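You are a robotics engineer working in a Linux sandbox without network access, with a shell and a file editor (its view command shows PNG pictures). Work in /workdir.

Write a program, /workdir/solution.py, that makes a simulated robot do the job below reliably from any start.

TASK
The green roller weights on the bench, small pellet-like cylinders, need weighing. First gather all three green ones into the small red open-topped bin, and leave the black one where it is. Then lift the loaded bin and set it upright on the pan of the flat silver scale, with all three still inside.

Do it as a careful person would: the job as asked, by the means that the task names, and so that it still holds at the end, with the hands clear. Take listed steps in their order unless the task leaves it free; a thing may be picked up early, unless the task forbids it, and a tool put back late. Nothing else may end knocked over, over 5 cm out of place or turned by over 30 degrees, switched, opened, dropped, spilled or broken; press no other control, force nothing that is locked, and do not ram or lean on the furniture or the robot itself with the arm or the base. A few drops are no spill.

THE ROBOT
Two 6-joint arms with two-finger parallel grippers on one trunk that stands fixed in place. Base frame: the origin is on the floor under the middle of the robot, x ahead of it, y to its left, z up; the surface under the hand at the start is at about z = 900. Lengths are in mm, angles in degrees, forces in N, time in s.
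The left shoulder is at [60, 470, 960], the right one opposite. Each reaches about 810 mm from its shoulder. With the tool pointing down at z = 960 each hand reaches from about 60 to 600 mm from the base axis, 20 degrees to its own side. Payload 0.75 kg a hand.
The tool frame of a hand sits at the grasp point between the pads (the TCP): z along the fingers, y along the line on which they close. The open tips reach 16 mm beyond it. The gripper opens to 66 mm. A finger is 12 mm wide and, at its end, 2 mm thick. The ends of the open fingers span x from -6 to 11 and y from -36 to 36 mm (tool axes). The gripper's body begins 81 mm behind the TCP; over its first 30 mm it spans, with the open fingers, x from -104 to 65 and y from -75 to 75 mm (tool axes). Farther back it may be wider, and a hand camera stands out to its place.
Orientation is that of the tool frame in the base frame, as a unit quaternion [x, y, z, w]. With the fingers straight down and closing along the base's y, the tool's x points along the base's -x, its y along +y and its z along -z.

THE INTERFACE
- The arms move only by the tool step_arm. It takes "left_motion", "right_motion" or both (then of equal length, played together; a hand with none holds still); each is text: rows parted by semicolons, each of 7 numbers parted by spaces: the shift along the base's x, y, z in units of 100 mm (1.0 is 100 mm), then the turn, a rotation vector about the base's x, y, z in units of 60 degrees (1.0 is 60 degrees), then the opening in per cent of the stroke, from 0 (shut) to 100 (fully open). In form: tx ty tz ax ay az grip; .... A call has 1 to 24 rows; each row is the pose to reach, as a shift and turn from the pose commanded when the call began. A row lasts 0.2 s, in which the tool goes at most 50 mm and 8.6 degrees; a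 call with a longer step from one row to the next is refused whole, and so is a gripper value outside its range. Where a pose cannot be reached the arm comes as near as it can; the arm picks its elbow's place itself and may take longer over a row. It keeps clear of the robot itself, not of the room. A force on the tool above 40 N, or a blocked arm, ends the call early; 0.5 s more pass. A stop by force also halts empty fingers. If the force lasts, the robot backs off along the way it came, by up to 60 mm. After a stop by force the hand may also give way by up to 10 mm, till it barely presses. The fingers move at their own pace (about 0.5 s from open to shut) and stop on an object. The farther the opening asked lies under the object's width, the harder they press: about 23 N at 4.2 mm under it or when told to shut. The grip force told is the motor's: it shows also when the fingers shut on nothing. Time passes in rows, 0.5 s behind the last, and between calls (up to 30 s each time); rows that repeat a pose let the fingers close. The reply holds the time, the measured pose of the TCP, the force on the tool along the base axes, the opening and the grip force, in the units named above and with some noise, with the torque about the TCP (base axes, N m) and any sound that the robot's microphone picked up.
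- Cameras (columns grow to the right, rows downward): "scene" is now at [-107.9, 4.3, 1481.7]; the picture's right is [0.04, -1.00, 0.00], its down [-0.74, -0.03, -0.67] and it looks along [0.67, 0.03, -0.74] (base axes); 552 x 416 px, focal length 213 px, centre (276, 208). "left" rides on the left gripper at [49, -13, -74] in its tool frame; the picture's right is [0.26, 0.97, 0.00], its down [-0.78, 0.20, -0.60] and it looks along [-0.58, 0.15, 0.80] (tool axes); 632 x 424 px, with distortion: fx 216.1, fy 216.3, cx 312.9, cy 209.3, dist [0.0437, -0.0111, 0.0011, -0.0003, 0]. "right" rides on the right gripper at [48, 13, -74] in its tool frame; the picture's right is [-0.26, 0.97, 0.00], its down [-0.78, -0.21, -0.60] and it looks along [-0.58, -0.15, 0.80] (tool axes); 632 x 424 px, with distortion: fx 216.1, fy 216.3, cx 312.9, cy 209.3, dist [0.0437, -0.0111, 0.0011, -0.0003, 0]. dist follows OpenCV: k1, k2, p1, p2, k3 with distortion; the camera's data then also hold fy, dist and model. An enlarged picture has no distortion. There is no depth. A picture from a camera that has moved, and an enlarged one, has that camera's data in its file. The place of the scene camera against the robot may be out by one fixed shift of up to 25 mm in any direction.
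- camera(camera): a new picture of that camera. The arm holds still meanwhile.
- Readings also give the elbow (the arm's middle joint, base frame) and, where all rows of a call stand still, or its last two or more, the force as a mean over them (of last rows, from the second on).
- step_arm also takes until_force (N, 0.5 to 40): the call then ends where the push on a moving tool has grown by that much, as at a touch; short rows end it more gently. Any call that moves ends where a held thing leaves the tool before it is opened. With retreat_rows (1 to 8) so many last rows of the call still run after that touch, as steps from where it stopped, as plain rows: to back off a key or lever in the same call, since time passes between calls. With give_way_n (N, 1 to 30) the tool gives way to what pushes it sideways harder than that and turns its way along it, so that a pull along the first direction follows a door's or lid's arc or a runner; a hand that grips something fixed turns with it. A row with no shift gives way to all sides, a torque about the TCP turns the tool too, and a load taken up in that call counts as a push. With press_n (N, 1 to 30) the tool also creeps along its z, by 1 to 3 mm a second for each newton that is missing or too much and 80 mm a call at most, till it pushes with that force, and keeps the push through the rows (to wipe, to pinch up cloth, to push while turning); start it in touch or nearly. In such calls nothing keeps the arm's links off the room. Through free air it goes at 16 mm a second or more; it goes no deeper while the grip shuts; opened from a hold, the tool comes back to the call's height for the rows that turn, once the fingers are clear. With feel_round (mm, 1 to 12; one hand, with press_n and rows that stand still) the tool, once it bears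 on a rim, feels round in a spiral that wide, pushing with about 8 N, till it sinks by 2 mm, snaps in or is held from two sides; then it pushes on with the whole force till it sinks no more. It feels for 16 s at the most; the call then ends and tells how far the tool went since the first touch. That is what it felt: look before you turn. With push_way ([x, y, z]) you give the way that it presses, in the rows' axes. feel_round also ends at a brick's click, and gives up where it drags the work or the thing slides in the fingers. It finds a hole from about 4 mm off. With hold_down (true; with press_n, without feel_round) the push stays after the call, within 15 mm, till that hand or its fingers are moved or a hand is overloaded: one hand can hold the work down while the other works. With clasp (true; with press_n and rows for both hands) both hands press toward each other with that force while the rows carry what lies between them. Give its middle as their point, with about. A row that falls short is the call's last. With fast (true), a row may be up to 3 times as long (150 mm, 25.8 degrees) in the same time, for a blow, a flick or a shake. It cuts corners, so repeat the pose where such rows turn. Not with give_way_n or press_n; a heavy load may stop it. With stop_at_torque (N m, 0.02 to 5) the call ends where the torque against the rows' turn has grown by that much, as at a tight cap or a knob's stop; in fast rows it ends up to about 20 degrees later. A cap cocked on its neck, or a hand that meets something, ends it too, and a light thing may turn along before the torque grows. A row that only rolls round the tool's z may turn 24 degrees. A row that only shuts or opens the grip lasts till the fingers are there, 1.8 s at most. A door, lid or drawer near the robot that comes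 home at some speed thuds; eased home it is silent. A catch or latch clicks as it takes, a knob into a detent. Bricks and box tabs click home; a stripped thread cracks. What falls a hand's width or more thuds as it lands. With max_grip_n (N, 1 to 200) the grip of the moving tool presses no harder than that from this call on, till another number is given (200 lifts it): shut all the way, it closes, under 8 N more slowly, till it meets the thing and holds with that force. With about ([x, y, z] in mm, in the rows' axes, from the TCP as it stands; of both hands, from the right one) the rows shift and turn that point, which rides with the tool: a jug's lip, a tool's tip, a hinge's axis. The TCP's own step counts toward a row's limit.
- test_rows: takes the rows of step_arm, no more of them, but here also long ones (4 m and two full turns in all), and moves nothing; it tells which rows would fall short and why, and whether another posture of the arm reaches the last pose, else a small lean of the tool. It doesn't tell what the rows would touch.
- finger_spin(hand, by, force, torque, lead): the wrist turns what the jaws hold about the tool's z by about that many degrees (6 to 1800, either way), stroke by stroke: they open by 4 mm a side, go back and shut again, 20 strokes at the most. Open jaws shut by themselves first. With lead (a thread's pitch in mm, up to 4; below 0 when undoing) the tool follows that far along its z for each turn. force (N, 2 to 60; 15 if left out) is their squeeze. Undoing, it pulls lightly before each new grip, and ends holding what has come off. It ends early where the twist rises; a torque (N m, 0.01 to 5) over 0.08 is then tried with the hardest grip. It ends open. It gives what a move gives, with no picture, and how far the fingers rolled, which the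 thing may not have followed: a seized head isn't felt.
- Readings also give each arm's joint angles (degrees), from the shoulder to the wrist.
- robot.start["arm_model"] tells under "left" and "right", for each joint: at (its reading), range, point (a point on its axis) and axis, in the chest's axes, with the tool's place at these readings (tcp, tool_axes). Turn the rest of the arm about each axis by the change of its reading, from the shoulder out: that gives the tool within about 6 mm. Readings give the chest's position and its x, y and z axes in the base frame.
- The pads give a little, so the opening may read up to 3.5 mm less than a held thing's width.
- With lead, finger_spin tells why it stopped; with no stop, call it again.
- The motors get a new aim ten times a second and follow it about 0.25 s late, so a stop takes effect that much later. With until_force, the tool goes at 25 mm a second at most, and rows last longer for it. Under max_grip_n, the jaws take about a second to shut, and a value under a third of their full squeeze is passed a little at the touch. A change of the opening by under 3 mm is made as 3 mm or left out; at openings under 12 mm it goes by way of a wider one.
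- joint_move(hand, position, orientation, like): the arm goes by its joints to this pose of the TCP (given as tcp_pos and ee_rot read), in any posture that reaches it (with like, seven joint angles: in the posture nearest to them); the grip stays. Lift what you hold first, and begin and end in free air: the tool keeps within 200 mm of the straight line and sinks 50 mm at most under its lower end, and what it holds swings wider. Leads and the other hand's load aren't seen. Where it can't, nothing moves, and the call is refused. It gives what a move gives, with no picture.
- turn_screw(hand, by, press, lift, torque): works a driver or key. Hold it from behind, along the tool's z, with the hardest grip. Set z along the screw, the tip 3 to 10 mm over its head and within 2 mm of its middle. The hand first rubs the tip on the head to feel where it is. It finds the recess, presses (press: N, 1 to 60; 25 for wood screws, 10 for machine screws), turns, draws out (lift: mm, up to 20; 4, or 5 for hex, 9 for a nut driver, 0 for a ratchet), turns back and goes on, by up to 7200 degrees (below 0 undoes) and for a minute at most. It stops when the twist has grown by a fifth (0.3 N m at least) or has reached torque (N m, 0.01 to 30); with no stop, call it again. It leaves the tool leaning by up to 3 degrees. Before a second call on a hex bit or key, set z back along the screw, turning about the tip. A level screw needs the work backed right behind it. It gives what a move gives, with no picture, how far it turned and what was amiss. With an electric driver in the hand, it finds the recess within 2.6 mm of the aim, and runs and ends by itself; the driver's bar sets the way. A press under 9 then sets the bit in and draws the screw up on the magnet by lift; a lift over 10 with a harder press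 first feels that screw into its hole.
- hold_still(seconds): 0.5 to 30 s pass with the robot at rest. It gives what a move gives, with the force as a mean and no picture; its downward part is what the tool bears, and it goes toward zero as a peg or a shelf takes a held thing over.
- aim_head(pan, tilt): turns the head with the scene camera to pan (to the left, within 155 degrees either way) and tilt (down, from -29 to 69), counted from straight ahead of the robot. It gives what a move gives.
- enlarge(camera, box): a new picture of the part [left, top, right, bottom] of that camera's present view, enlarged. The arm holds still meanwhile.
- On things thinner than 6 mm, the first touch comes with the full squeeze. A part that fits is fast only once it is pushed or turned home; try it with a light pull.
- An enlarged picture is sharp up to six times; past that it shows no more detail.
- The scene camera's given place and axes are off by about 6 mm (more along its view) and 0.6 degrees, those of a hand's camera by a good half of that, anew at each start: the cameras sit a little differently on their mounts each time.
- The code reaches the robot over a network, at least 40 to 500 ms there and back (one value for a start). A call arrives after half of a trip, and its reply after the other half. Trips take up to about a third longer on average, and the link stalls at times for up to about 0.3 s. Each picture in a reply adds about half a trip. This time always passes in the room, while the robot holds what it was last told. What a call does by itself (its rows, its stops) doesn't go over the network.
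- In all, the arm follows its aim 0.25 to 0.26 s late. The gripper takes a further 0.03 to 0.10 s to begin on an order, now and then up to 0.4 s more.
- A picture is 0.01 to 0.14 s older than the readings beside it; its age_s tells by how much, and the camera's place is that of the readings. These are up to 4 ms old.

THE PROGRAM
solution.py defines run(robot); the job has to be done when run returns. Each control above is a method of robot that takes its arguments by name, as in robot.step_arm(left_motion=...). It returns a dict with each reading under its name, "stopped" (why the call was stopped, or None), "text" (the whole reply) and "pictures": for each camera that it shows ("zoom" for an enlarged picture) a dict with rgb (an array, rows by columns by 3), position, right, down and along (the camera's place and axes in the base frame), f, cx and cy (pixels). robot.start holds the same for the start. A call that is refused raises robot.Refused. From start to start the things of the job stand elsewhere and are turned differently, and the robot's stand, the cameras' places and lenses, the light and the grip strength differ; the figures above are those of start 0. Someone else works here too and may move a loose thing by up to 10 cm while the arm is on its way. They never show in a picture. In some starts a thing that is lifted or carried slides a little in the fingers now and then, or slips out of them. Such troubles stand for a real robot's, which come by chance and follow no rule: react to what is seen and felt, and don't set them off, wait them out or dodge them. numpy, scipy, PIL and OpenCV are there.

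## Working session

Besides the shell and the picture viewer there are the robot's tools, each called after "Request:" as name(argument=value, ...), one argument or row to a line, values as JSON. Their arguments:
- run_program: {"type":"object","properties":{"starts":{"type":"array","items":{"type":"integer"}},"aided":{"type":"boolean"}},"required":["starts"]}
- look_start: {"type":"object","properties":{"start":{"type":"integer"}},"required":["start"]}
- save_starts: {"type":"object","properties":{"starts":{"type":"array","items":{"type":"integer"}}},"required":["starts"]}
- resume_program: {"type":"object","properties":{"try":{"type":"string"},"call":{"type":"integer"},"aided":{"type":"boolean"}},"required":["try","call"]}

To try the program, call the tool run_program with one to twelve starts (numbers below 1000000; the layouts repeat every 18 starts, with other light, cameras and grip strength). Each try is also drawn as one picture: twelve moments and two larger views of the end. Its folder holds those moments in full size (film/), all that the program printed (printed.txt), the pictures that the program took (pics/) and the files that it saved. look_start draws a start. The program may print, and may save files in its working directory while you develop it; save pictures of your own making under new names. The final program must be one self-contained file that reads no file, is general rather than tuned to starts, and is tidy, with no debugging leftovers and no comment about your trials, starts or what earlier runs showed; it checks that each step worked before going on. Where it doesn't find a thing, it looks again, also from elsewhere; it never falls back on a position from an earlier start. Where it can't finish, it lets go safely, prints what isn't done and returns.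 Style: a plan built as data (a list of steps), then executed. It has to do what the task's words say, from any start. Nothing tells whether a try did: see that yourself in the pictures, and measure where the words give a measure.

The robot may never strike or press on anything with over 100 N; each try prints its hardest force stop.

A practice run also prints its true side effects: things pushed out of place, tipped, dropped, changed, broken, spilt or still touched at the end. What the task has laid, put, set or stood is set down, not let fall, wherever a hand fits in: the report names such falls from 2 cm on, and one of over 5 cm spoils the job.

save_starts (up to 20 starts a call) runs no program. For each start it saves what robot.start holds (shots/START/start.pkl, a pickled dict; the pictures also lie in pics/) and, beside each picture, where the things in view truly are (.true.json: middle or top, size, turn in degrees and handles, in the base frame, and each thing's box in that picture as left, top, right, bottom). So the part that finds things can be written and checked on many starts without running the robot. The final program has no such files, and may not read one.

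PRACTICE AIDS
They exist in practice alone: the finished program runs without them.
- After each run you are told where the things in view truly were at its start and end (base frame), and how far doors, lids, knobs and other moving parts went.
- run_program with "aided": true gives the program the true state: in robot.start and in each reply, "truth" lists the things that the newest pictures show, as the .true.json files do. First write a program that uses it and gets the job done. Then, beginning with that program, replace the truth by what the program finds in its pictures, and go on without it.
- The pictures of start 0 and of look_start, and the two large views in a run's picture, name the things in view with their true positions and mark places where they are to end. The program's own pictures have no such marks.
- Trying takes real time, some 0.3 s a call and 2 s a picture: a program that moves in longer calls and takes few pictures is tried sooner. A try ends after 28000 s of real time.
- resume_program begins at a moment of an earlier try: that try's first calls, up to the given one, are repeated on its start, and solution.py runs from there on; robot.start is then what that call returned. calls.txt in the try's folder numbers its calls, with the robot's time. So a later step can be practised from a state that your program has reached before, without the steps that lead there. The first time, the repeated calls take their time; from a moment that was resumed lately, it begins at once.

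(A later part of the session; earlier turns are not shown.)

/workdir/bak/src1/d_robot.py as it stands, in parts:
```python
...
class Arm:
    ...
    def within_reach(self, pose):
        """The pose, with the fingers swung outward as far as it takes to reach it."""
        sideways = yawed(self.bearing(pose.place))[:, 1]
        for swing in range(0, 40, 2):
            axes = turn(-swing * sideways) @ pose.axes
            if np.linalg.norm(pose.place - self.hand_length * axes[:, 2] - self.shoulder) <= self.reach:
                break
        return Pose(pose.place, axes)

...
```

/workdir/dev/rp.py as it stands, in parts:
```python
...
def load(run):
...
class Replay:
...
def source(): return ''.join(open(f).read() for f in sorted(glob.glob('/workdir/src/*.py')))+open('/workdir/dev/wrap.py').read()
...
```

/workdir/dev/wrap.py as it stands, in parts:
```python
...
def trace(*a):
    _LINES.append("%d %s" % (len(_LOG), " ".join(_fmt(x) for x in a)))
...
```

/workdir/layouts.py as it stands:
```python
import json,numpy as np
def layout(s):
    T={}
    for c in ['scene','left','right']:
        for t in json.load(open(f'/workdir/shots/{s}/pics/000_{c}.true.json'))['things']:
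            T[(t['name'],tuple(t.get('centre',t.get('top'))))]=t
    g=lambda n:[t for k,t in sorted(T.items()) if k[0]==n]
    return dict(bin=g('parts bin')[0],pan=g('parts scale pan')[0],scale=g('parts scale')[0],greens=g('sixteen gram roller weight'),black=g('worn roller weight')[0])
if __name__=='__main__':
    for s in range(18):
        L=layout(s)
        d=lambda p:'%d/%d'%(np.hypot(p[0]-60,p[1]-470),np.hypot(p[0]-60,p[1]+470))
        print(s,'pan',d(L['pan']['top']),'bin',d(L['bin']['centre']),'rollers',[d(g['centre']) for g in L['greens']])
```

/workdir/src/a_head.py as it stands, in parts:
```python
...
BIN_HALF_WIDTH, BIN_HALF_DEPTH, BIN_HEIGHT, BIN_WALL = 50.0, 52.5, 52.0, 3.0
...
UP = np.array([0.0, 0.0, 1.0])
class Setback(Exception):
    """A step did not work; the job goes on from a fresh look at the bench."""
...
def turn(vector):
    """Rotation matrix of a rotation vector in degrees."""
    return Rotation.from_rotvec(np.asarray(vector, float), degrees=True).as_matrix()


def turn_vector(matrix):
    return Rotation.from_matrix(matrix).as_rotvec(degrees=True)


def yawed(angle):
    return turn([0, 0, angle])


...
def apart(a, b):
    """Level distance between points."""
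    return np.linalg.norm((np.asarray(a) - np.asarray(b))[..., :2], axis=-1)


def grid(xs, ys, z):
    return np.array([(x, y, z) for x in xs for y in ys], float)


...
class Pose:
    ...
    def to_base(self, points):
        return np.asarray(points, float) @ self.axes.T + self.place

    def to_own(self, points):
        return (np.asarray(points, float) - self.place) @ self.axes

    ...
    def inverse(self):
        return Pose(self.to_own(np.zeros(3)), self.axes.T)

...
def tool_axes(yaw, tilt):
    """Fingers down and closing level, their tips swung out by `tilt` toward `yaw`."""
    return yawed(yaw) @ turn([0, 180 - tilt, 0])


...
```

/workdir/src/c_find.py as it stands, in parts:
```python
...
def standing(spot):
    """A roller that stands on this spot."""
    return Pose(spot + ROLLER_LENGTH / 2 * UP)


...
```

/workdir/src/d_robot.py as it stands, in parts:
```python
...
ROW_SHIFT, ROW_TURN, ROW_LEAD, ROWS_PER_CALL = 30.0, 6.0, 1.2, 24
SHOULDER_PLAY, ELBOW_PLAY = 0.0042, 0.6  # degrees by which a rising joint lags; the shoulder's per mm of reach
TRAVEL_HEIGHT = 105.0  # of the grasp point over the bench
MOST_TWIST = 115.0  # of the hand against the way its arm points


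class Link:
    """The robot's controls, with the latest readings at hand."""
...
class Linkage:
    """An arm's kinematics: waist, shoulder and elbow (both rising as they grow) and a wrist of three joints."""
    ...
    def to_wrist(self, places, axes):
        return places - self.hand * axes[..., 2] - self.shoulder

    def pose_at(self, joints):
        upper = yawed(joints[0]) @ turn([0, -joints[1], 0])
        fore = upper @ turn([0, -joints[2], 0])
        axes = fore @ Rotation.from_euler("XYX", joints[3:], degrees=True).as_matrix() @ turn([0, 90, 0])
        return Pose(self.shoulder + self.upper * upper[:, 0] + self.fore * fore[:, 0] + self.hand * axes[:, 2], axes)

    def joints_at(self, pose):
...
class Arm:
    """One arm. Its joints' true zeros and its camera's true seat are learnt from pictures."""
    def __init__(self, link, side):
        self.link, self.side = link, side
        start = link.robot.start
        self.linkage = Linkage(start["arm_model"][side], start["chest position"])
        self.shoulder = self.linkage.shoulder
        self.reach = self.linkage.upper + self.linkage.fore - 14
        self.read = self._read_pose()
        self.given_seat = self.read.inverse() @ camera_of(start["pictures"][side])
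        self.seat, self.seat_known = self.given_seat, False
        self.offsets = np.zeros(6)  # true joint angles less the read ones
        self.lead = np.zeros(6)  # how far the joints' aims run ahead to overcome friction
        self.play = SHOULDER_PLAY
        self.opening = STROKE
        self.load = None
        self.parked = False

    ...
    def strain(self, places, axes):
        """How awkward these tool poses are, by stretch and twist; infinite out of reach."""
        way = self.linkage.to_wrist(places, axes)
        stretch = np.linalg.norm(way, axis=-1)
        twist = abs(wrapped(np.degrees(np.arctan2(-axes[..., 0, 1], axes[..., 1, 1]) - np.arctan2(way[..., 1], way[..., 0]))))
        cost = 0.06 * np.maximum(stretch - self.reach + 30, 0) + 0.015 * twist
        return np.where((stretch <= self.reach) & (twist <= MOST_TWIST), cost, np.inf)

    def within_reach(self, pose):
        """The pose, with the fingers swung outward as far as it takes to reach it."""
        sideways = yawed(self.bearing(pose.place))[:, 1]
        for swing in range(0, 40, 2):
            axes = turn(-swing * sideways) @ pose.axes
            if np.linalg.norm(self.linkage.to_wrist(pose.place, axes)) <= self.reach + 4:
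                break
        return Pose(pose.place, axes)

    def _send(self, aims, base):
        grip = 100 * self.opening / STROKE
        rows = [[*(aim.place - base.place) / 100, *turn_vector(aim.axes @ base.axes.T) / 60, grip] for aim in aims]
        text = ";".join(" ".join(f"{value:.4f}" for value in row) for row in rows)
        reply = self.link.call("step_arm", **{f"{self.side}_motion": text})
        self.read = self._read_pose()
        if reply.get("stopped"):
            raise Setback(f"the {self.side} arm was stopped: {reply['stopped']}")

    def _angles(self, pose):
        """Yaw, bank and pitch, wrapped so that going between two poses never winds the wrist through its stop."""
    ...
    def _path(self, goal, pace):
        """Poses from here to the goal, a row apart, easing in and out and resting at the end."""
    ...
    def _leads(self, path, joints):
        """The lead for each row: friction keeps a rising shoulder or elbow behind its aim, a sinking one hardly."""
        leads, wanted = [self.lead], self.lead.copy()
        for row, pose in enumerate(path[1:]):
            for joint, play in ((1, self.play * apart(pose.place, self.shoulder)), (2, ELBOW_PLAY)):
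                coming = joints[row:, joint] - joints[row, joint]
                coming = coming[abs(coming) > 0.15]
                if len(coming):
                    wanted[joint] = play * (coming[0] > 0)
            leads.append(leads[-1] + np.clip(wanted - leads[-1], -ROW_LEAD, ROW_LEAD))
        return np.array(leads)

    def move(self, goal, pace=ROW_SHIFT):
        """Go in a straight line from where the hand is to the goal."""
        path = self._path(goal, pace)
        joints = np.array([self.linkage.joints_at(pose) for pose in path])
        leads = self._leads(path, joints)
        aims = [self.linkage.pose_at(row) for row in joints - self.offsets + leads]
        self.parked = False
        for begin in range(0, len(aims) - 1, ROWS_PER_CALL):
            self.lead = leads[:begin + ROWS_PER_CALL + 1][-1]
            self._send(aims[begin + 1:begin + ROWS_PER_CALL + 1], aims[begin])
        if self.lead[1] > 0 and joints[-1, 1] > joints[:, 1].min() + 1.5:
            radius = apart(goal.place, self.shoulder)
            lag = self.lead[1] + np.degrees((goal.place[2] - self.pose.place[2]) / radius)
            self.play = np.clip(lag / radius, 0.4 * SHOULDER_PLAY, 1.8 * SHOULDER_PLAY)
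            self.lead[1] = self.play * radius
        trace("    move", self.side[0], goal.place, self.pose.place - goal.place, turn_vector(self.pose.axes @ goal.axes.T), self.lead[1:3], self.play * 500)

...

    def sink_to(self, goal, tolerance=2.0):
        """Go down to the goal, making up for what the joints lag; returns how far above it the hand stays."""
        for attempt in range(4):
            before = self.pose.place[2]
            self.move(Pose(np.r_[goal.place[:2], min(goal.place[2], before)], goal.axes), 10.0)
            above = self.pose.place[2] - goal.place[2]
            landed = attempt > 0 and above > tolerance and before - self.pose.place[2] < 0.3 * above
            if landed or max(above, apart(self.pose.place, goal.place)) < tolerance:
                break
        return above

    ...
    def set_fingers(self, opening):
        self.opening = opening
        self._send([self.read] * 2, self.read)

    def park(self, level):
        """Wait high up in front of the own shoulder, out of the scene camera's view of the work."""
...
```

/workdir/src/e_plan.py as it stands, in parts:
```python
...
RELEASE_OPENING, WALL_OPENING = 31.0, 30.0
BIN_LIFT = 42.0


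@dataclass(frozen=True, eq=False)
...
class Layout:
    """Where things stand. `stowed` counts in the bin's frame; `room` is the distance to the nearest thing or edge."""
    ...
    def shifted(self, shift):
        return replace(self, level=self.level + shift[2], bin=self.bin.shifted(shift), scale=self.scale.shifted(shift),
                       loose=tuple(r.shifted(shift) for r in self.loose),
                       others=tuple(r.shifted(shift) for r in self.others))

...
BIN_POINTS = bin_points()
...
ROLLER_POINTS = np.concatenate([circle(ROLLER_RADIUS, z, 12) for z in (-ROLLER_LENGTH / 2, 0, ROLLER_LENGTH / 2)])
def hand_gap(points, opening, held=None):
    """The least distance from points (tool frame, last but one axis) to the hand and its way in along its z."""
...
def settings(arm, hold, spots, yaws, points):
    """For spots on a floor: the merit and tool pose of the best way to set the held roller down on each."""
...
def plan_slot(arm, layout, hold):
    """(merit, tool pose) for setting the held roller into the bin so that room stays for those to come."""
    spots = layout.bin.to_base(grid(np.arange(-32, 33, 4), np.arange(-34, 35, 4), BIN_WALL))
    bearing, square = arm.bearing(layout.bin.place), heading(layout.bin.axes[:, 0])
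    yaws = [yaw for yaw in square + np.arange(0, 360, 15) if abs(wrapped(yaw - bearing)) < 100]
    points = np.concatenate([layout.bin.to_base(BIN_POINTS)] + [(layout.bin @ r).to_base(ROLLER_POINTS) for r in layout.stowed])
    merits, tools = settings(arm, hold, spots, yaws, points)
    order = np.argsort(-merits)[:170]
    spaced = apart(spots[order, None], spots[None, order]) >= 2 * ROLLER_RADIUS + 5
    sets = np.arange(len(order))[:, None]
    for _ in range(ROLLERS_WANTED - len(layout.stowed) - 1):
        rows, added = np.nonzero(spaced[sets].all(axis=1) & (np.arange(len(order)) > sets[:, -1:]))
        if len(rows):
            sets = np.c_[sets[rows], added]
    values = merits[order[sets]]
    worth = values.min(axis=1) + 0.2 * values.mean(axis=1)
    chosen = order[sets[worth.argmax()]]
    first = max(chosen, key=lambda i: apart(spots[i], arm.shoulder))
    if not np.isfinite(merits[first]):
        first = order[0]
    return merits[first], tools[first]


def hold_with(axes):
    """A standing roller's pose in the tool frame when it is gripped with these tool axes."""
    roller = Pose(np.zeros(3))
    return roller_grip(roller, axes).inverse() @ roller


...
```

```bash
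cd /workdir && grep -v "move " runs/007_start25/trace.txt | cut -c1-230 | awk '$1>=96'; python3 dev/rp.py m1.png 2 1.0 007_start25:165,167,171,173
```

```text
97   hand roller right [547.7 -52.5 904.6] [-1.6 -0.29 1.8] [3.5 -0.64 65.9] False
99   hand roller right [546.9 -52.7 905.2] [-0.78 -0.21 0.59] [3.9 -0.03 33.8] False
101   hand roller right [546.6 -52.5 905.8] [-0.30 0.22 0.60] [4.0 0.51 11.9] False
102   gripped 21.60 [4.0 0.51 11.9]
104 set it into the bin
104   slot -3.05 [-32.0 10.0 13.0] 30.00 5.11
106   hand bin right [609.3 -229.4 1003.5] [652.4 -177.2 898.0] [-0.30 0.68 -0.34] [-0.55 0.02 0.33] 0.96
109   hand bin right [624.6 -224.7 981.0] [652.6 -177.2 898.1] [0.22 0.02 0.09] [-0.65 -0.28 -0.15] 0.96
118   hand bin right [610.9 -199.0 1024.1] [656.3 -195.1 898.7] [3.6 -17.9 0.56] [-1.1 -0.26 7.5] 0.94
118   hand greens ([656.1 -213.0 910.7] 0.77 False True) ([675.0 -198.0 910.7] 0.59 False True) ([638.2 -167.4 910.7] 0.66 False True)
118 lift the bin
120   hand bin right [631.4 -261.0 1015.1] [656.6 -194.5 898.6] [0.30 0.53 -0.11] [0.03 -0.54 -0.35] 0.95
123   hand bin right [657.8 -248.8 973.4] [655.9 -193.7 897.8] [-0.65 0.80 -0.81] [0.07 -0.19 0.10] 0.97
125   gripped 2.10
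127   held bin [655.0 -192.9 934.7] [-0.53 -0.86 -0.96] [-0.11 0.20 -0.22] 0.71 [0.89 0.90]
127 leave it for the other hand
129   held bin [454.7 -124.6 956.4] [-4.9 -0.72 9.8] [-0.35 -3.7 -0.99] 4.78 [0.90 0.90]
132   held bin [454.2 -124.2 909.0] [-0.39 -0.73 -0.64] [-0.19 -1.2 -0.24] 1.21 [0.97 0.98]
140   hand bin right [456.4 -123.5 1028.2] [458.1 -123.8 897.3] [2.1 0.21 -1.3] [1.9 -0.30 -0.46] 0.94
140   hand greens ([453.2 -142.3 909.3] 0.85 False True) ([475.2 -133.2 909.3] 0.65 False True) ([449.5 -93.9 909.3] 0.62 False True)
140 lift the bin
144   hand bin left [388.0 -62.0 1006.3] [454.7 -125.3 895.8] [-3.4 -1.5 -1.5] [0.37 0.08 0.78] 0.94
146   hand bin left [397.8 -112.5 966.0] [452.3 -124.2 897.7] [-2.4 1.1 1.9] [1.2 0.15 0.45] 0.93
148   gripped 2.10
150   held bin [452.7 -125.1 941.5] [1.1 -0.10 0.31] [0.67 0.09 0.07] 0.85 [0.93 0.94]
150 set it on the pan
151   scale again [0.07 0.09 0.00]
153   held bin [521.8 108.4 927.5] [1.3 -0.46 0.98] [-0.37 -0.36 0.22] 1.01 [0.90 0.91]
155   held bin [521.4 108.9 927.0] [1.1 -0.41 0.38] [0.26 -0.41 0.01] 0.48 [0.90 0.91]
161   hand bin left [501.4 124.4 1050.8] [528.7 107.5 913.9] [7.5 -1.1 -2.7] [0.67 -0.61 0.54] 0.93
161   hand greens ([519.5 91.8 925.9] 0.69 False True) ([543.4 94.7 925.9] 0.63 False True) ([526.6 140.3 925.9] 0.56 False True)
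161 set down what is held
161 take stock
164   scale [502.5 108.3 916.6] [0.48 0.78]
165   scene bin [472.7 100.4 929.6] [-90.4 1.4 0.89]
165   greens ([526.9 138.7 925.6] 0.17 False) ([542.5 93.6 925.6] 0.47 False) ([543.8 93.6 925.6] 0.53 False)
167   hand bin left [462.0 111.3 1050.0] [528.2 108.9 916.8] [55.5 8.5 0.26] [0.58 0.34 0.94] 0.84
167 PRINT take stock: the bin was moved
167 set down what is held
167 take stock
170   scale [502.4 108.3 916.6] [0.49 0.78]
171   scene bin [473.2 100.5 929.4] [-90.4 1.4 0.89]
171   greens ([526.9 138.7 925.6] 0.16 False) ([544.4 92.5 925.6] 0.46 False) ([543.8 93.6 925.6] 0.52 False)
173   hand bin left [462.7 110.3 1051.9] [528.2 109.1 916.5] [55.1 8.7 -0.03] [0.62 0.39 1.1] 0.84
173 PRINT take stock: the bin was moved
173 set down what is held
173 take stock
176   scale [502.5 108.3 916.6] [0.51 0.78]
177   scene bin [472.8 100.3 929.5] [-90.4 1.5 0.89]
177   greens ([527.0 138.7 925.6] 0.17 False) ([544.4 92.5 925.6] 0.46 False) ([543.9 93.6 925.6] 0.52 False)
179   hand bin left [461.5 111.3 1049.9] [528.2 109.0 916.3] [55.3 8.7 -0.28] [0.30 0.36 1.0] 0.84
179 PRINT take stock: the bin was moved
179 set down what is held
179 take the hands clear
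180 PRINT Not done: only 0 of 3 green rollers are seen in the bin
```

View /workdir/m1.png

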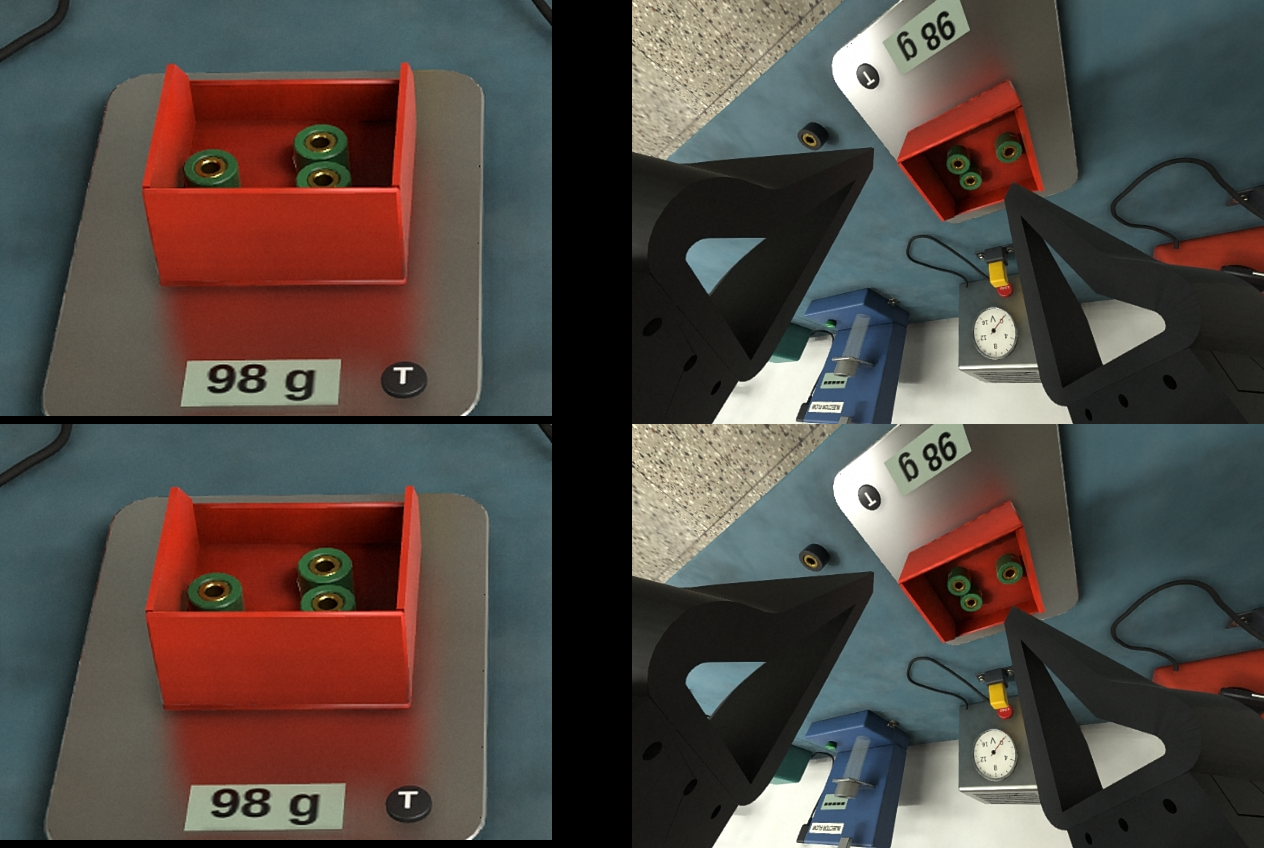

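```bash
cd /workdir && cat runs/007_start21/trace.txt | cut -c1-200 | awk '$1>=136 && $1<=160'; grep -h "slot" runs/007_*/trace.txt | cut -c1-100 | tr '\n' '|'; python3 dev/rp.py m1.png 2 1.0 007_start21:$(grep -E "^1(3[6-9]|4[0-9]) .*camera" runs/007_start21/calls.txt | awk '{print $1}' | tail -2 | paste -sd,) 007_start25:106,109
```

```text
136     move l [425.7 6.5 938.9] [-1.5 -0.90 11.6] [-0.98 -0.43 -0.16] [3.6 0.00] 3.78
137   hand roller left [432.0 -1.5 906.3] [-0.63 0.73 1.2] [10.1 1.0 44.2] False
138     move l [431.3 -0.72 918.8] [1.4 -0.90 1.2] [0.24 0.04 -0.02] [0.00 0.60] 3.78
139   hand roller left [432.2 -1.2 906.7] [0.18 0.37 0.41] [6.0 -1.1 11.3] False
140   gripped 21.30 [6.0 -1.1 11.3]
141     move l [429.0 -7.2 969.8] [1.4 6.6 11.5] [-0.74 -1.0 0.23] [3.5 0.60] 2.87
142     move l [423.6 7.9 1003.2] [0.18 -0.23 0.16] [0.13 0.18 0.07] [3.4 0.00] 2.86
142 set it into the bin
142   slot 0.13 [16.0 -18.0 13.0] 20.00 4.92
143     move l [507.9 77.4 1003.2] [0.61 -1.3 -11.6] [0.48 0.96 -0.67] [0.00 0.60] 2.86
144   hand bin left [509.0 76.7 991.3] [543.8 48.6 897.9] [-0.12 1.2 0.24] [0.34 0.02 0.22] 0.95
145     move l [513.9 76.6 985.6] [-1.7 -0.67 0.55] [0.17 0.54 0.29] [0.00 0.00] 2.86
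146     move l [513.9 76.6 985.6] [0.23 1.7 8.2] [-0.61 -0.62 0.25] [3.4 0.00] 2.86
147   hand bin left [514.4 78.5 993.7] [543.7 48.2 897.9] [-0.11 -0.37 -0.06] [0.61 0.06 0.04] 0.96
148     move l [525.5 72.6 951.7] [-0.02 -0.82 -9.9] [0.69 0.62 -0.02] [0.00 0.60] 2.86
149     move l [535.3 69.6 922.5] [1.9 -2.0 0.93] [-0.19 -0.25 0.04] [0.00 0.60] 2.86
150     move l [535.3 69.6 922.5] [-0.81 0.56 11.4] [-0.67 -0.52 -0.16] [3.6 0.00] 2.86
150 PRINT set it into the bin: the roller came to rest on something
150 set down what is held
151     move l [534.5 70.2 984.0] [0.75 0.31 -12.9] [0.58 0.49 0.30] [0.00 0.60] 2.86
152     move l [534.5 70.2 984.0] [1.0 -0.26 15.9] [-0.80 -0.90 0.13] [3.5 0.60] 2.86
153     move l [534.3 70.3 1003.2] [0.07 0.77 -3.0] [0.26 0.26 -0.10] [3.8 0.00] 3.08
154     move l [418.9 388.5 1003.2] [0.32 -1.4 -3.9] [0.25 0.24 0.03] [2.8 0.00] 3.78
155     move l [446.4 382.2 942.7] [-0.30 -0.49 -9.3] [0.23 1.0 -0.16] [0.00 0.00] 3.78
156     move l [456.7 379.8 918.0] [0.03 0.86 1.5] [0.11 -0.01 0.01] [0.00 0.00] 3.78
158     move l [458.0 386.4 970.0] [-1.2 -5.1 7.2] [-0.48 -1.2 -0.09] [2.1 0.60] 2.53
159     move l [444.1 384.0 1003.2] [-0.70 -0.50 0.68] [-0.51 -0.17 -0.17] [1.9 0.60] 2.40
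159 take stock
160     move l [280.1 376.2 1138.2] [1.5 0.96 -2.0] [0.23 -0.08 -0.00] [1.6 0.60] 3.41
45   slot 5.99 [-28.0 -10.0 13.9] 25.00 10.16|95   slot 5.22 [4.0 2.0 12.1] 20.00 0.39|140   slot 0.90 [-8.0 34.0 12.9] 25.00 4.85|46   slot 3.94 [-24.0 -14.0 13.0] 30.00 5.32|92   slot -0.54 [-0.00 14.0 12.0] 25.00 0.10|142   slot 0.13 [16.0 -18.0 13.0] 20.00 4.92|177   slot 0.07 [12.0 -18.0 12.0] 20.00 0.10|44   slot 6.15 [-20.0 10.0 12.0] 25.00 0.14|70   slot 3.68 [-4.0 -22.0 12.0] 25.00 0.01|97   slot 1.00 [16.0 6.0 13.9] 15.00 9.97|42   slot -1.00 [-12.0 -14.0 13.9] 35.00 10.33|74   slot -0.49 [4.0 10.0 12.1] 25.00 0.49|104   slot -3.05 [-32.0 10.0 13.0] 30.00 5.11|41   slot 6.70 [28.0 -14.0 12.0] 20.00 0.16|67   slot 4.32 [0.00 18.0 12.9] 15.00 4.85|48   slot 6.94 [-28.0 -14.0 12.1] 15.00 0.27|75   slot 6.47 [-0.00 2.0 12.1] 15.00 0.30|108   slot 1.88 [-0.00 34.0 13.0] 25.00 5.39|
```

View /workdir/m1.png

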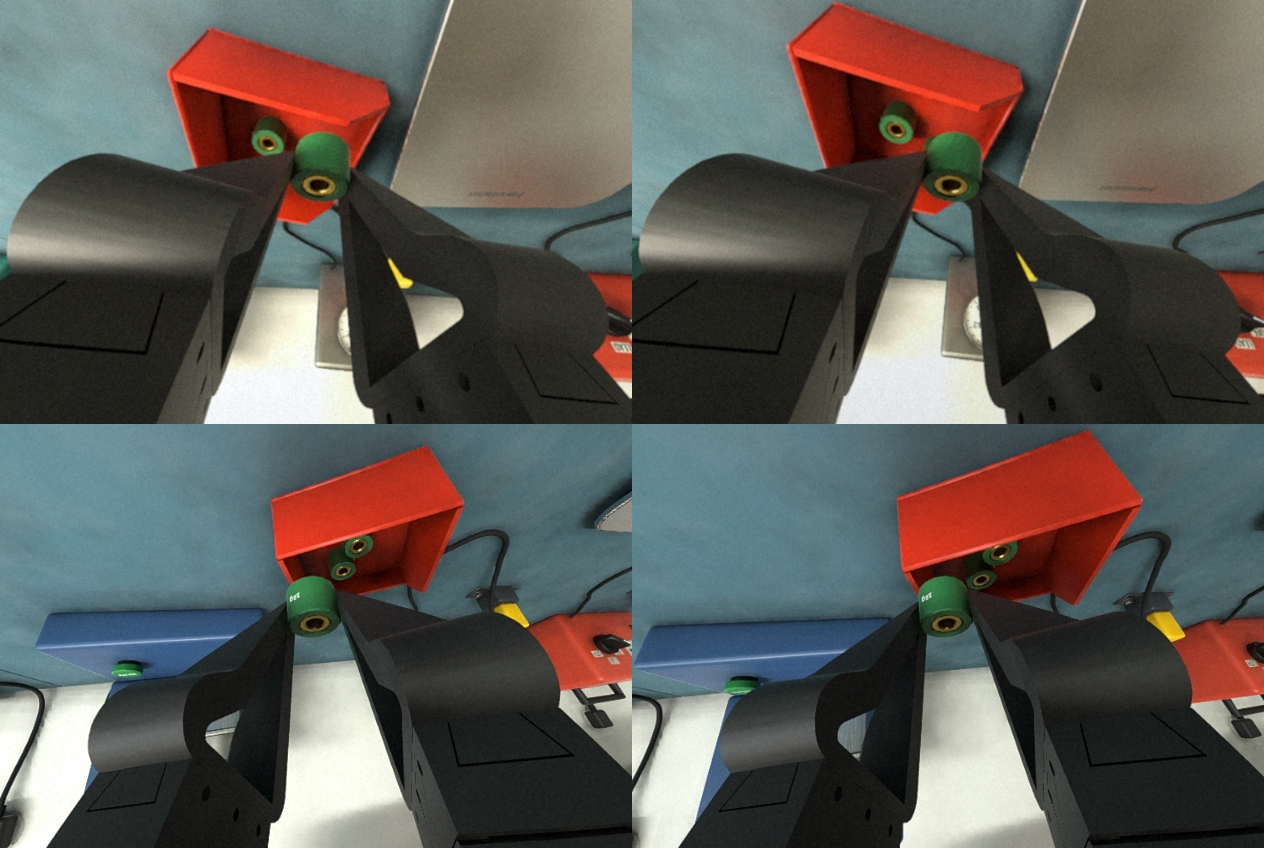

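```bash
cd /workdir && cat dev/fric.py; cat > dev/t_lag.py <<'E'
import sys,glob,pickle,builtins
sys.path.insert(0,'/workdir/dev')
from rp import source
exec(source()); P=builtins.print
def moves(d):
    s,log=pickle.load(open(d+'/log.pkl','rb')); out=[]
    for side in ('left','right'):
        L=Linkage(s['arm_model'][side],s['chest position'])
        rd=lambda r:Pose(np.array(r[side+'_tcp_pos'],float),Rotation.from_quat(r[side+'_ee_rot']).as_matrix())
        cmd=rd(s); prev=L.joints_at(cmd)
        for i,(n,k,r) in enumerate(log):
            if n!='step_arm' or side+'_motion' not in k or not isinstance(r,dict): continue
            rows=np.array([[float(v) for v in x.split()] for x in k[side+'_motion'].split(';')])
            ps=[Pose(cmd.place+100*x[:3],turn(60*x[3:6])@cmd.axes) for x in rows]
            js=np.array([L.joints_at(p) for p in [cmd]+ps]); cmd=ps[-1]; now=L.joints_at(rd(r))
            if r['stopped']: cmd=rd(r)
            else: out.append(dict(side=side,call=i+1,cmd=js,prev=prev,now=now,r=apart(rd(r).place,L.shoulder),rw=np.hypot(*L.to_wrist(rd(r).place,rd(r).axes)[:2]),n=len(rows)))
            prev=now
    return out
if __name__=='__main__':
  for d in sorted(glob.glob('/workdir/runs/'+sys.argv[1]+'_*')):
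    M=moves(d)
    for side in ('left','right'):
      for j in (1,2):
        line=f"{d[-8:]} {side[0]} j{j}"
        for sign in (1,-1):
            pts=[]
            for m in M:
                if m['side']!=side: continue
                c=m['cmd'][:,j]; moved=m['now'][j]-m['prev'][j]
                mono=(c[-1]>=c.max()-0.2) if sign>0 else (c[-1]<=c.min()+0.2)
                if mono and sign*moved>0.5: pts.append((m['r'],c[-1]-m['now'][j]))
            pts=np.array(pts)
            line+=' up' if sign>0 else ' | dn'
            for lo,hi in ((0,350),(350,480),(480,560),(560,620),(620,800)):
                k=(pts[:,0]>=lo)&(pts[:,0]<hi) if len(pts) else np.zeros(0,bool)
                line+=' %5.2f±%.2f'%(pts[k,1].mean(),pts[k,1].std()) if k.any() else '     -     '
        P(line)
E
python3 dev/t_lag.py 007
```

```text
import sys; sys.path.insert(0,'dev')
from rp import *
from scipy.spatial.transform import Rotation as R
np.set_printoptions(precision=2,suppress=True,linewidth=170)
run=sys.argv[1]; h=sys.argv[2]
start,log=pickle.load(open(f'runs/{run}/log.pkl','rb'))
m=start['arm_model'][h]
if len(sys.argv)>5:
  for k,v in m.items(): print(k,v)
ch=np.array(start['chest position'])
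def fk(q):
    P=np.array(m['point'],float); A=np.array(m['axis'],float); t=np.array(m['tcp'],float)
    for i in range(7):
        if np.linalg.norm(A[i])<.1: continue
        r=R.from_rotvec(A[i]*np.radians(q[i]-m['at'][i])); o=P[i].copy()
        P[i+1:]=r.apply(P[i+1:]-o)+o if i<6 else P[i+1:]; A[i+1:]=r.apply(A[i+1:]) if i<6 else A[i+1:]; t=r.apply(t-o)+o
    J=np.c_[np.cross(A,t-P)*np.pi/180,A].T
    return t+ch,J[:,[0,1,3,4,5,6]]
cp=np.array(start[h+'_tcp_pos'],float); cr=R.from_quat(start[h+'_ee_rot']); q0=np.array(start[h+'_joint angles'])
for i,(n,k,r) in enumerate(log):
    if n!='step_arm' or h+'_motion' not in k: continue
    row=np.array(k[h+'_motion'].split(';')[-1].split(),float); cp=cp+row[:3]*100; cr=R.from_rotvec(row[3:6]*60,degrees=True)*cr
    q=np.array(r[h+'_joint angles']); t,J=fk(q); p=np.array(r[h+'_tcp_pos'])
    e=np.r_[cp-p,(cr*R.from_quat(r[h+'_ee_rot']).inv()).as_rotvec(degrees=True)]
    if int(sys.argv[3])<=i+1<=int(sys.argv[4]): print(i+1,'dq',np.round((q-q0)[[0,1,3,4,5,6]],1),'gap',np.linalg.solve(J,e),'e',np.round(e[:3],1),'fk%.1f'%np.linalg.norm(t-p))
    q0=q
_start19 l j1 up  1.03±0.12  1.79±0.11  1.09±0.01  1.47±0.33  1.27±0.00 | dn     -      -0.54±0.21 -0.81±0.54 -1.15±0.64 -1.22±0.53
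_start19 l j2 up -0.74±0.00  0.30±0.44  1.32±0.15  1.69±1.11  1.99±1.50 | dn -1.35±0.16 -1.20±0.10 -0.69±0.55  1.12±0.81  1.89±0.30
_start19 r j1 up  0.68±0.18     -       1.49±0.20  1.60±0.00  0.93±0.00 | dn     -          -      -0.85±0.27 -0.57±0.52 -1.34±0.80
_start19 r j2 up     -          -       1.47±0.30  1.30±0.88  3.10±1.67 | dn -0.84±0.00     -       0.45±0.31  0.38±0.00  3.14±0.00
_start21 l j1 up  0.79±0.20  0.48±0.12  1.04±0.25  1.30±0.49  1.18±0.24 | dn     -      -1.45±0.13 -0.93±0.16 -1.13±0.47 -1.73±0.55
_start21 l j2 up -0.26±0.00  0.72±0.09  1.65±0.33  1.87±0.90  3.21±1.13 | dn -1.39±0.10 -0.04±0.45  1.00±0.67  1.42±1.05  1.77±0.43
_start21 r j1 up  0.99±0.05  2.08±0.03  2.10±0.04  2.22±0.18     -      | dn     -      -0.34±0.14 -0.13±0.13 -0.32±0.25  0.15±0.14
_start21 r j2 up     -       0.68±0.16  1.09±0.34  1.22±0.39  0.22±0.29 | dn -0.65±0.06 -0.00±0.22 -0.08±0.00  0.09±0.29     -     
_start24 l j1 up  0.83±0.10     -       0.72±0.08  1.29±0.00     -      | dn     -          -      -1.12±0.34 -1.34±0.43     -     
_start24 l j2 up     -          -       1.30±0.21  2.45±0.82  2.59±0.34 | dn -1.56±0.06     -       0.61±0.13  0.18±0.00     -     
_start24 r j1 up  0.74±0.07  1.00±0.01  1.47±0.13  1.41±0.40  1.90±0.00 | dn     -      -1.21±0.08 -0.92±0.06 -1.11±0.70 -1.25±0.16
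_start24 r j2 up     -       1.64±0.17  1.38±0.10  2.48±1.42  2.76±0.22 | dn -0.68±0.11  0.42±0.14  0.59±0.14  1.85±1.10  1.15±0.00
_start25 l j1 up  0.81±0.12     -       2.91±0.07     -          -      | dn     -          -      -0.33±0.59 -0.65±0.00 -0.60±0.28
_start25 l j2 up     -          -       0.77±0.92  1.18±0.00  1.43±0.49 | dn -1.17±0.41     -      -1.19±0.19     -          -     
_start25 r j1 up  0.89±0.24  1.22±0.19  1.34±0.25  1.68±0.55  2.83±0.14 | dn     -      -0.88±0.05 -0.94±0.49 -0.71±0.79 -0.88±0.41
_start25 r j2 up     -          -       0.57±0.44  0.54±0.70  1.06±1.05 | dn -1.86±0.94 -0.32±0.25 -0.40±0.40 -0.55±0.27 -1.15±0.52
_start27 l j1 up  1.07±0.12     -          -          -       1.54±0.00 | dn     -          -          -          -      -0.69±0.00
_start27 l j2 up     -          -          -          -       1.07±0.02 | dn -1.68±0.00     -          -          -       0.45±0.00
_start27 r j1 up  0.52±0.08  1.00±0.14  1.27±0.19  1.67±0.75  0.77±0.28 | dn     -      -0.83±0.00 -0.95±0.18 -1.10±0.71 -2.42±0.66
_start27 r j2 up -0.22±0.00  1.15±0.00  1.62±0.31  2.31±1.54  4.99±1.46 | dn -0.77±0.08  0.47±0.02  0.67±0.51  1.41±1.26  3.09±0.61
_start31 l j1 up  0.96±0.18  0.57±0.05     -       2.00±0.00     -      | dn     -      -0.80±0.56     -      -0.76±0.00 -0.88±0.23
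_start31 l j2 up     -       0.57±0.60     -       1.55±0.00  2.34±0.55 | dn -1.19±0.13  0.33±0.04     -       0.04±0.00  2.50±0.00
_start31 r j1 up  0.67±0.33  1.06±0.13  1.31±0.31  1.54±0.35  3.07±0.00 | dn     -      -0.85±0.05 -0.69±0.34 -0.58±0.69 -0.27±0.26
_start31 r j2 up -0.11±0.00  0.91±0.00  1.11±0.48  1.58±0.87  0.02±0.84 | dn -0.98±0.12  0.16±0.23  0.47±0.47  0.81±1.10 -1.38±0.00
```

```bash
cd /workdir && cat > dev/t_lag2.py <<'E'
import sys; sys.path.insert(0,'/workdir/dev')
from t_lag import *
for d in sorted(glob.glob('/workdir/runs/'+sys.argv[1]+'_*')):
    M=moves(d)
    for side in ('left','right'):
        ups=[];dns=[];last=0
        for m in [m for m in M if m['side']==side]:
            c=m['cmd'][:,1]; moved=m['now'][1]-m['prev'][1]
            band=(c[-1]-m['now'][1])-(c[0]-m['prev'][1])
            small=abs(m['now']-m['prev'])[:3].max()<16
            if abs(moved)>0.25:
                if small and last*moved<0: (ups if moved>0 else dns).append('%d:%.1f@%d'%(m['call'],abs(band),m['r']))
                last=moved
        P(d[-7:],side[0],'UP',' '.join(ups),'| DN',' '.join(dns))
E
python3 dev/t_lag2.py 007
```

```text
start19 l UP 45:1.1@676 55:2.4@616 94:0.2@573 104:3.1@599 138:2.7@575 151:2.7@618 173:2.4@415 | DN 48:2.7@590 96:2.6@576 156:0.2@559 170:0.1@416
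start19 r UP 73:3.6@637 79:2.7@535 118:2.5@547 124:2.7@538 | DN 75:2.3@526 121:0.1@530
start21 l UP 46:3.0@659 56:3.9@647 90:2.2@602 100:0.4@637 105:2.6@654 136:2.5@592 141:3.0@601 146:2.5@601 150:2.3@622 152:3.4@623 158:2.3@409 175:2.0@406 182:2.4@601 185:2.2@615 190:3.1@613 200:2.9@660 211:2.4@552 | DN 37:0.2@654 49:0.1@627 93:2.6@612 101:3.0@650 138:3.6@603 148:3.0@614 151:3.5@622 155:2.1@398 168:1.8@386 184:2.6@611 186:2.7@625 195:0.2@635 205:2.3@548
start21 r UP 69:2.3@467 77:2.8@593 121:2.5@552 128:2.5@591 | DN 24:0.1@621 123:2.4@561
start24 l UP 130:2.5@496 | DN 125:0.0@495
start24 r UP 43:2.4@525 57:3.0@625 69:2.1@473 80:2.7@604 84:3.3@600 96:2.4@587 108:3.2@600 | DN 36:2.2@499 62:2.1@448 83:0.6@608 89:2.6@561
start25 l UP 149:1.4@703 158:2.3@555 | DN 156:2.3@553
start25 r UP 40:1.9@484 56:2.0@665 73:2.5@577 86:0.2@636 104:2.7@628 115:0.2@653 136:2.3@504 | DN 33:2.2@458 66:2.7@553 96:2.8@619 107:2.4@614 121:2.3@638 130:2.2@501
start27 l UP  | DN 
start27 r UP 10:1.7@554 40:2.4@490 53:2.5@593 66:2.3@542 70:1.7@576 77:1.7@584 92:2.3@627 109:4.5@625 126:4.4@624 144:3.9@625 160:3.5@625 176:3.6@626 | DN 33:1.7@471 59:2.4@519 71:2.9@578 80:2.5@603
start31 l UP 132:0.2@687 144:1.9@437 | DN 138:1.5@436
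start31 r UP 10:1.0@546 42:2.2@538 47:2.3@542 61:0.1@590 74:2.0@485 88:2.3@571 108:0.6@631 112:2.5@569 114:3.2@571 119:2.2@584 | DN 38:2.4@529 44:2.4@542 67:2.0@471 90:2.7@558 110:0.0@570 113:2.7@573 116:2.9@577
```

```bash
cd /workdir && cp -r src bak/src2 && python3 - <<'E'
import re
p='src/d_robot.py'; s=open(p).read()
s=s.replace('''MOST_TWIST = 115.0  # of the hand against the way its arm points
''','''MOST_TWIST = 115.0  # of the hand against the way its arm points
STRETCHED_ELBOW = 50.0  # with less bend than this, joint friction alone can read as a blow
''')
s=s.replace("self.reach = self.linkage.upper + self.linkage.fore - 14","self.reach = self.linkage.upper + self.linkage.fore - 18")
s=s.replace('''        self.play = SHOULDER_PLAY
''','''        self.shunned = []  # tool poses at which a step has failed
''')
s=s.replace('''        """How awkward these tool poses are, by stretch and twist; infinite out of reach."""''','''        """How awkward these tool poses are, by stretch, twist and earlier failure; infinite out of reach."""''')
s=s.replace('''        cost = 0.06 * np.maximum(stretch - self.reach + 30, 0) + 0.015 * twist
''','''        cost = 0.06 * np.maximum(stretch - self.reach + 30, 0) + 0.015 * twist
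        for pose in self.shunned:
            unlike = np.sum((places - pose.place) ** 2, axis=-1) / 20 ** 2 + 3 * np.sum((axes - pose.axes) ** 2, axis=(-2, -1))
            cost = cost + 2.5 * np.exp(-unlike)
''')
s=s.replace("<= self.reach + 4:","<= self.reach:")
s=s.replace('''    def _send(self, aims, base):
''','''    def _send(self, aims, base):
        """Play these poses as rows; returns why the call was stopped, if it was."""
''')
s=s.replace('''        if reply.get("stopped"):
            raise Setback(f"the {self.side} arm was stopped: {reply['stopped']}")
''','''        if reply.get("stopped"):
            self.lead = np.zeros(6)
        return reply.get("stopped")
''')
s=s.replace("((1, self.play * apart(","((1, SHOULDER_PLAY * apart(")
a=s.index("    def move(self, goal"); b=s.index("    def sink_to(")
s=s[:a]+'''    def _follow(self, path):
        joints = np.array([self.linkage.joints_at(pose) for pose in path])
        leads = self._leads(path, joints)
        aims = [self.linkage.pose_at(row) for row in joints - self.offsets + leads]
        for begin in range(0, len(aims) - 1, ROWS_PER_CALL):
            self.lead = leads[:begin + ROWS_PER_CALL + 1][-1]
            stopped = self._send(aims[begin + 1:begin + ROWS_PER_CALL + 1], aims[begin])
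            if stopped:
                return stopped
        return None

    def move(self, goal, pace=ROW_SHIFT):
        """Go in a straight line from where the hand is to the goal; after a stop at full stretch, go on more slowly."""
        self.parked = False
        for slowing in (1, 2, 3):
            stopped = self._follow(self._path(goal, pace / slowing))
            trace("    move", self.side[0], goal.place, self.pose.place - goal.place, turn_vector(self.pose.axes @ goal.axes.T), self.lead[1:3], self.joints[2], "STOP" if stopped else "")
            if not stopped:
                return
            if abs(self.joints[2]) > STRETCHED_ELBOW:
                break
        raise Setback(f"the {self.side} arm was stopped: {stopped}")

    def rise_by(self, height, pace=14.0):
        """Go straight up, the one way that is always free."""
        goal = self.within_reach(self.pose.shifted(height * UP))
        for _ in range(3):
            self.move(goal, pace)
            if self.pose.place[2] > goal.place[2] - 7:
                return

'''+s[b:]
s=s.replace('''        self.opening = opening
        self._send([self.read] * 2, self.read)
''','''        self.opening = opening
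        if all(self._send([self.read] * 2, self.read) for _ in range(2)):
            raise Setback(f"the {self.side} fingers were stopped")
''')
open(p,'w').write(s)
E
cat > dev/t_slot.py <<'E'
import sys,builtins,time,pickle
sys.path.insert(0,'/workdir/dev'); sys.path.insert(0,'/workdir')
from rp import *
exec(source()); P=builtins.print
from layouts import layout
start=load('007_start25')[0]
link=Link(Replay('007_start25')); arms=[Arm(link,s) for s in ('left','right')]
def lay(i):
    t=layout(i); pose=lambda d,z,yaw=0:Pose(np.r_[d['centre'][:2],z],yawed(yaw))
    return Layout(900.,pose(t['bin'],900,t['bin']['yaw']),pose(t['scale'],918),tuple(pose(g,909) for g in t['greens']),(),(pose(t['black'],909),))
if __name__=='__main__':
  for i in range(18):
    L=lay(i); arm=min(arms,key=lambda a:apart(a.shoulder,L.bin.place)); out=[]; t=time.time()
    tilt=plan_slot(arm,L,hold_with(tool_axes(0,15)))[1].lean
    hold=hold_with(tool_axes(0,min(tilt,25)))
    for k in range(3):
        m,tool=plan_slot(arm,L,hold); r=tool@hold
        pts=np.concatenate([L.bin.to_base(BIN_POINTS)]+[(L.bin@q).to_base(ROLLER_POINTS) for q in L.stowed])
        out.append('%5.1f gap%4.1f t%2.0f z%2.0f e%2.0f'%(m,hand_gap(tool.to_own(pts),RELEASE_OPENING,hold.place),tool.lean,r.place[2]-912,-arm.linkage.joints_at(tool)[2]))
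        L=replace(L,stowed=L.stowed+(L.bin.inverse()@standing(np.r_[r.place[:2],903]),))
    P('%2d'%i,arm.side[0],'%3.0f'%apart(arm.shoulder,L.bin.place),' | '.join(out),'%.1fs'%((time.time()-t)/4))
E
python3 dev/t_slot.py
```

```text
 0 l 570   6.9 gap 7.4 t20 z 0 e52 |   5.6 gap 6.7 t15 z 1 e52 |   3.1 gap 6.0 t 5 z 3 e44 0.4s
 1 l 593   6.5 gap 6.6 t25 z 0 e50 |   4.7 gap 6.5 t25 z 0 e42 |   1.2 gap 4.2 t10 z 3 e40 0.3s
 2 l 577   6.1 gap 6.8 t25 z 0 e50 |   4.2 gap 4.7 t25 z 0 e59 |   0.7 gap 2.3 t10 z 3 e51 0.3s
 3 l 646   4.4 gap 6.3 t30 z 1 e33 |  -0.8 gap 1.2 t35 z 2 e41 |  -1.3 gap 0.4 t25 z 0 e33 0.1s
 4 l 526   7.4 gap10.4 t15 z 0 e58 |   5.7 gap 6.1 t15 z 0 e65 |   5.2 gap 8.2 t 5 z 3 e51 0.4s
 5 l 459   7.4 gap10.4 t15 z 0 e79 |   5.8 gap 7.5 t 0 z 3 e74 |   5.5 gap 7.5 t 0 z 3 e66 0.5s
 6 r 616   5.7 gap 6.6 t25 z 0 e39 |   2.8 gap 4.7 t25 z 0 e37 |   1.0 gap 4.1 t15 z 2 e32 0.2s
 7 r 661  -1.1 gap 1.3 t35 z 2 e35 |   0.2 gap 1.9 t25 z 0 e31 |  -3.7 gap-2.9 t30 z 1 e43 0.1s
 8 l 579   6.8 gap 7.7 t25 z 1 e51 |   4.9 gap 5.2 t20 z 0 e54 |   0.8 gap 1.9 t10 z 2 e51 0.3s
 9 r 578   6.4 gap 7.2 t20 z 0 e45 |   5.6 gap 7.3 t15 z 1 e43 |   2.1 gap 3.1 t25 z 1 e46 0.2s
10 l 506   7.5 gap 7.6 t10 z 0 e59 |   7.0 gap 7.1 t10 z 0 e69 |   3.7 gap 4.9 t10 z 0 e52 0.4s
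11 l 627   4.2 gap 6.0 t25 z 0 e31 |   1.5 gap 3.2 t20 z 1 e38 |  -1.0 gap-0.2 t25 z 0 e41 0.1s
12 l 555   6.8 gap 7.8 t10 z 0 e45 |   3.4 gap 5.1 t10 z 0 e44 |   2.9 gap 5.3 t 0 z 2 e48 0.3s
13 r 566   7.2 gap 7.9 t15 z 0 e46 |   6.8 gap 7.2 t15 z 0 e54 |   1.7 gap 3.3 t25 z 2 e47 0.3s
14 l 553   7.1 gap 7.8 t10 z 0 e46 |   3.2 gap 5.1 t10 z 0 e46 |   3.2 gap 5.2 t 5 z 1 e49 0.3s
15 l 559   6.7 gap 7.4 t20 z 0 e54 |   5.7 gap 6.7 t15 z 1 e60 |   3.3 gap 6.0 t 5 z 3 e47 0.4s
16 l 590   5.4 gap 6.0 t20 z 0 e46 |   1.1 gap 3.5 t25 z 1 e39 |   2.9 gap 3.9 t25 z 1 e64 0.3s
17 r 619   4.7 gap 7.1 t25 z 0 e28 |   3.0 gap 4.6 t25 z 0 e38 |   1.6 gap 3.3 t25 z 0 e41 0.2s
```

```bash
cd /workdir && python3 - <<'E'
p='src/e_plan.py'; s=open(p).read()
s=s.replace('''    spots = layout.bin.to_base(grid(np.arange(-32, 33, 4), np.arange(-34, 35, 4), BIN_WALL))
''','''    spots = layout.bin.to_base(grid(np.arange(-32, 33, 4), np.arange(-34, 35, 4), BIN_WALL))
''')
s=s.replace('''    merits, tools = settings(arm, hold, spots, yaws, points)
    order =''','''    merits, tools = settings(arm, hold, spots, yaws, points)
    for height in SHORT_OF_FLOOR:
        raised, raised_tools = settings(arm, hold, spots + height * UP, yaws, points)
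        raised = np.minimum(raised, 4) - 0.15 * height
        tools = [b if better else a for a, b, better in zip(tools, raised_tools, raised > merits)]
        merits = np.maximum(merits, raised)
    order =''')
s=s.replace('''BIN_LIFT = 42.0
''','''BIN_LIFT = 42.0
SHORT_OF_FLOOR = (5.0, 10.0)  # where the fingers do not fit down to the bin's floor, they let go this far above it
''')
open(p,'w').write(s)
E
python3 dev/t_slot.py
```

```text
 0 l 570   6.9 gap 7.4 t20 z 0 e52 |   5.6 gap 6.7 t15 z 1 e52 |   3.2 gap 7.5 t 5 z 8 e40 1.0s
 1 l 593   6.5 gap 6.6 t25 z 0 e50 |   4.7 gap 6.5 t25 z 0 e42 |   2.4 gap 6.1 t15 z12 e43 0.8s
 2 l 577   6.1 gap 6.8 t25 z 0 e50 |   4.2 gap 4.7 t25 z 0 e59 |   1.9 gap 5.0 t10 z13 e50 0.9s
 3 l 646   3.2 gap 6.5 t30 z 6 e29 |   2.5 gap 6.8 t35 z12 e39 |   0.7 gap 4.0 t25 z10 e33 0.3s
 4 l 526   7.4 gap10.4 t15 z 0 e58 |   5.7 gap 6.1 t15 z 0 e65 |   5.2 gap 8.2 t 5 z 3 e51 1.4s
 5 l 459   7.4 gap10.4 t15 z 0 e79 |   5.8 gap 7.5 t 0 z 3 e74 |   5.5 gap 7.5 t 0 z 3 e66 1.6s
 6 r 616   5.7 gap 6.6 t25 z 0 e39 |   3.2 gap 8.0 t20 z 6 e31 |   0.4 gap 3.2 t20 z 6 e38 0.4s
 7 r 661   2.4 gap 6.4 t35 z12 e33 |  -2.3 gap 1.1 t30 z11 e34 |  -3.1 gap-1.2 t25 z 5 e35 0.2s
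 8 l 579   6.8 gap 7.7 t25 z 1 e51 |   4.9 gap 5.2 t20 z 0 e54 |   2.5 gap 5.2 t10 z12 e49 0.7s
 9 r 578   6.4 gap 7.2 t20 z 0 e45 |   5.6 gap 7.3 t15 z 1 e43 |   2.9 gap 5.0 t15 z 6 e49 0.7s
10 l 506   7.5 gap 7.6 t10 z 0 e59 |   7.0 gap 7.1 t10 z 0 e69 |   3.7 gap 4.9 t10 z 0 e52 1.2s
11 l 627   4.2 gap 6.0 t25 z 0 e31 |   2.5 gap 4.8 t25 z10 e42 |   2.5 gap 5.3 t20 z11 e42 0.5s
12 l 555   6.8 gap 7.8 t10 z 0 e45 |   3.4 gap 5.1 t10 z 0 e44 |   3.1 gap 7.3 t 5 z 8 e43 1.0s
13 r 566   7.2 gap 7.9 t15 z 0 e46 |   6.8 gap 7.2 t15 z 0 e54 |   2.5 gap 6.1 t30 z13 e50 0.7s
14 l 553   7.1 gap 7.8 t10 z 0 e46 |   3.2 gap 6.9 t10 z 5 e43 |   3.2 gap 6.7 t 5 z 6 e48 0.7s
15 l 559   6.7 gap 7.4 t20 z 0 e54 |   5.7 gap 6.7 t15 z 1 e60 |   3.3 gap 6.0 t 5 z 3 e47 0.8s
16 l 590   5.4 gap 6.0 t20 z 0 e46 |   2.5 gap 7.0 t30 z12 e45 |   2.5 gap 5.7 t30 z12 e63 0.6s
17 r 619   4.7 gap 7.1 t25 z 0 e28 |   2.5 gap 5.2 t35 z12 e47 |   5.4 gap 7.7 t20 z 1 e36 0.4s
```

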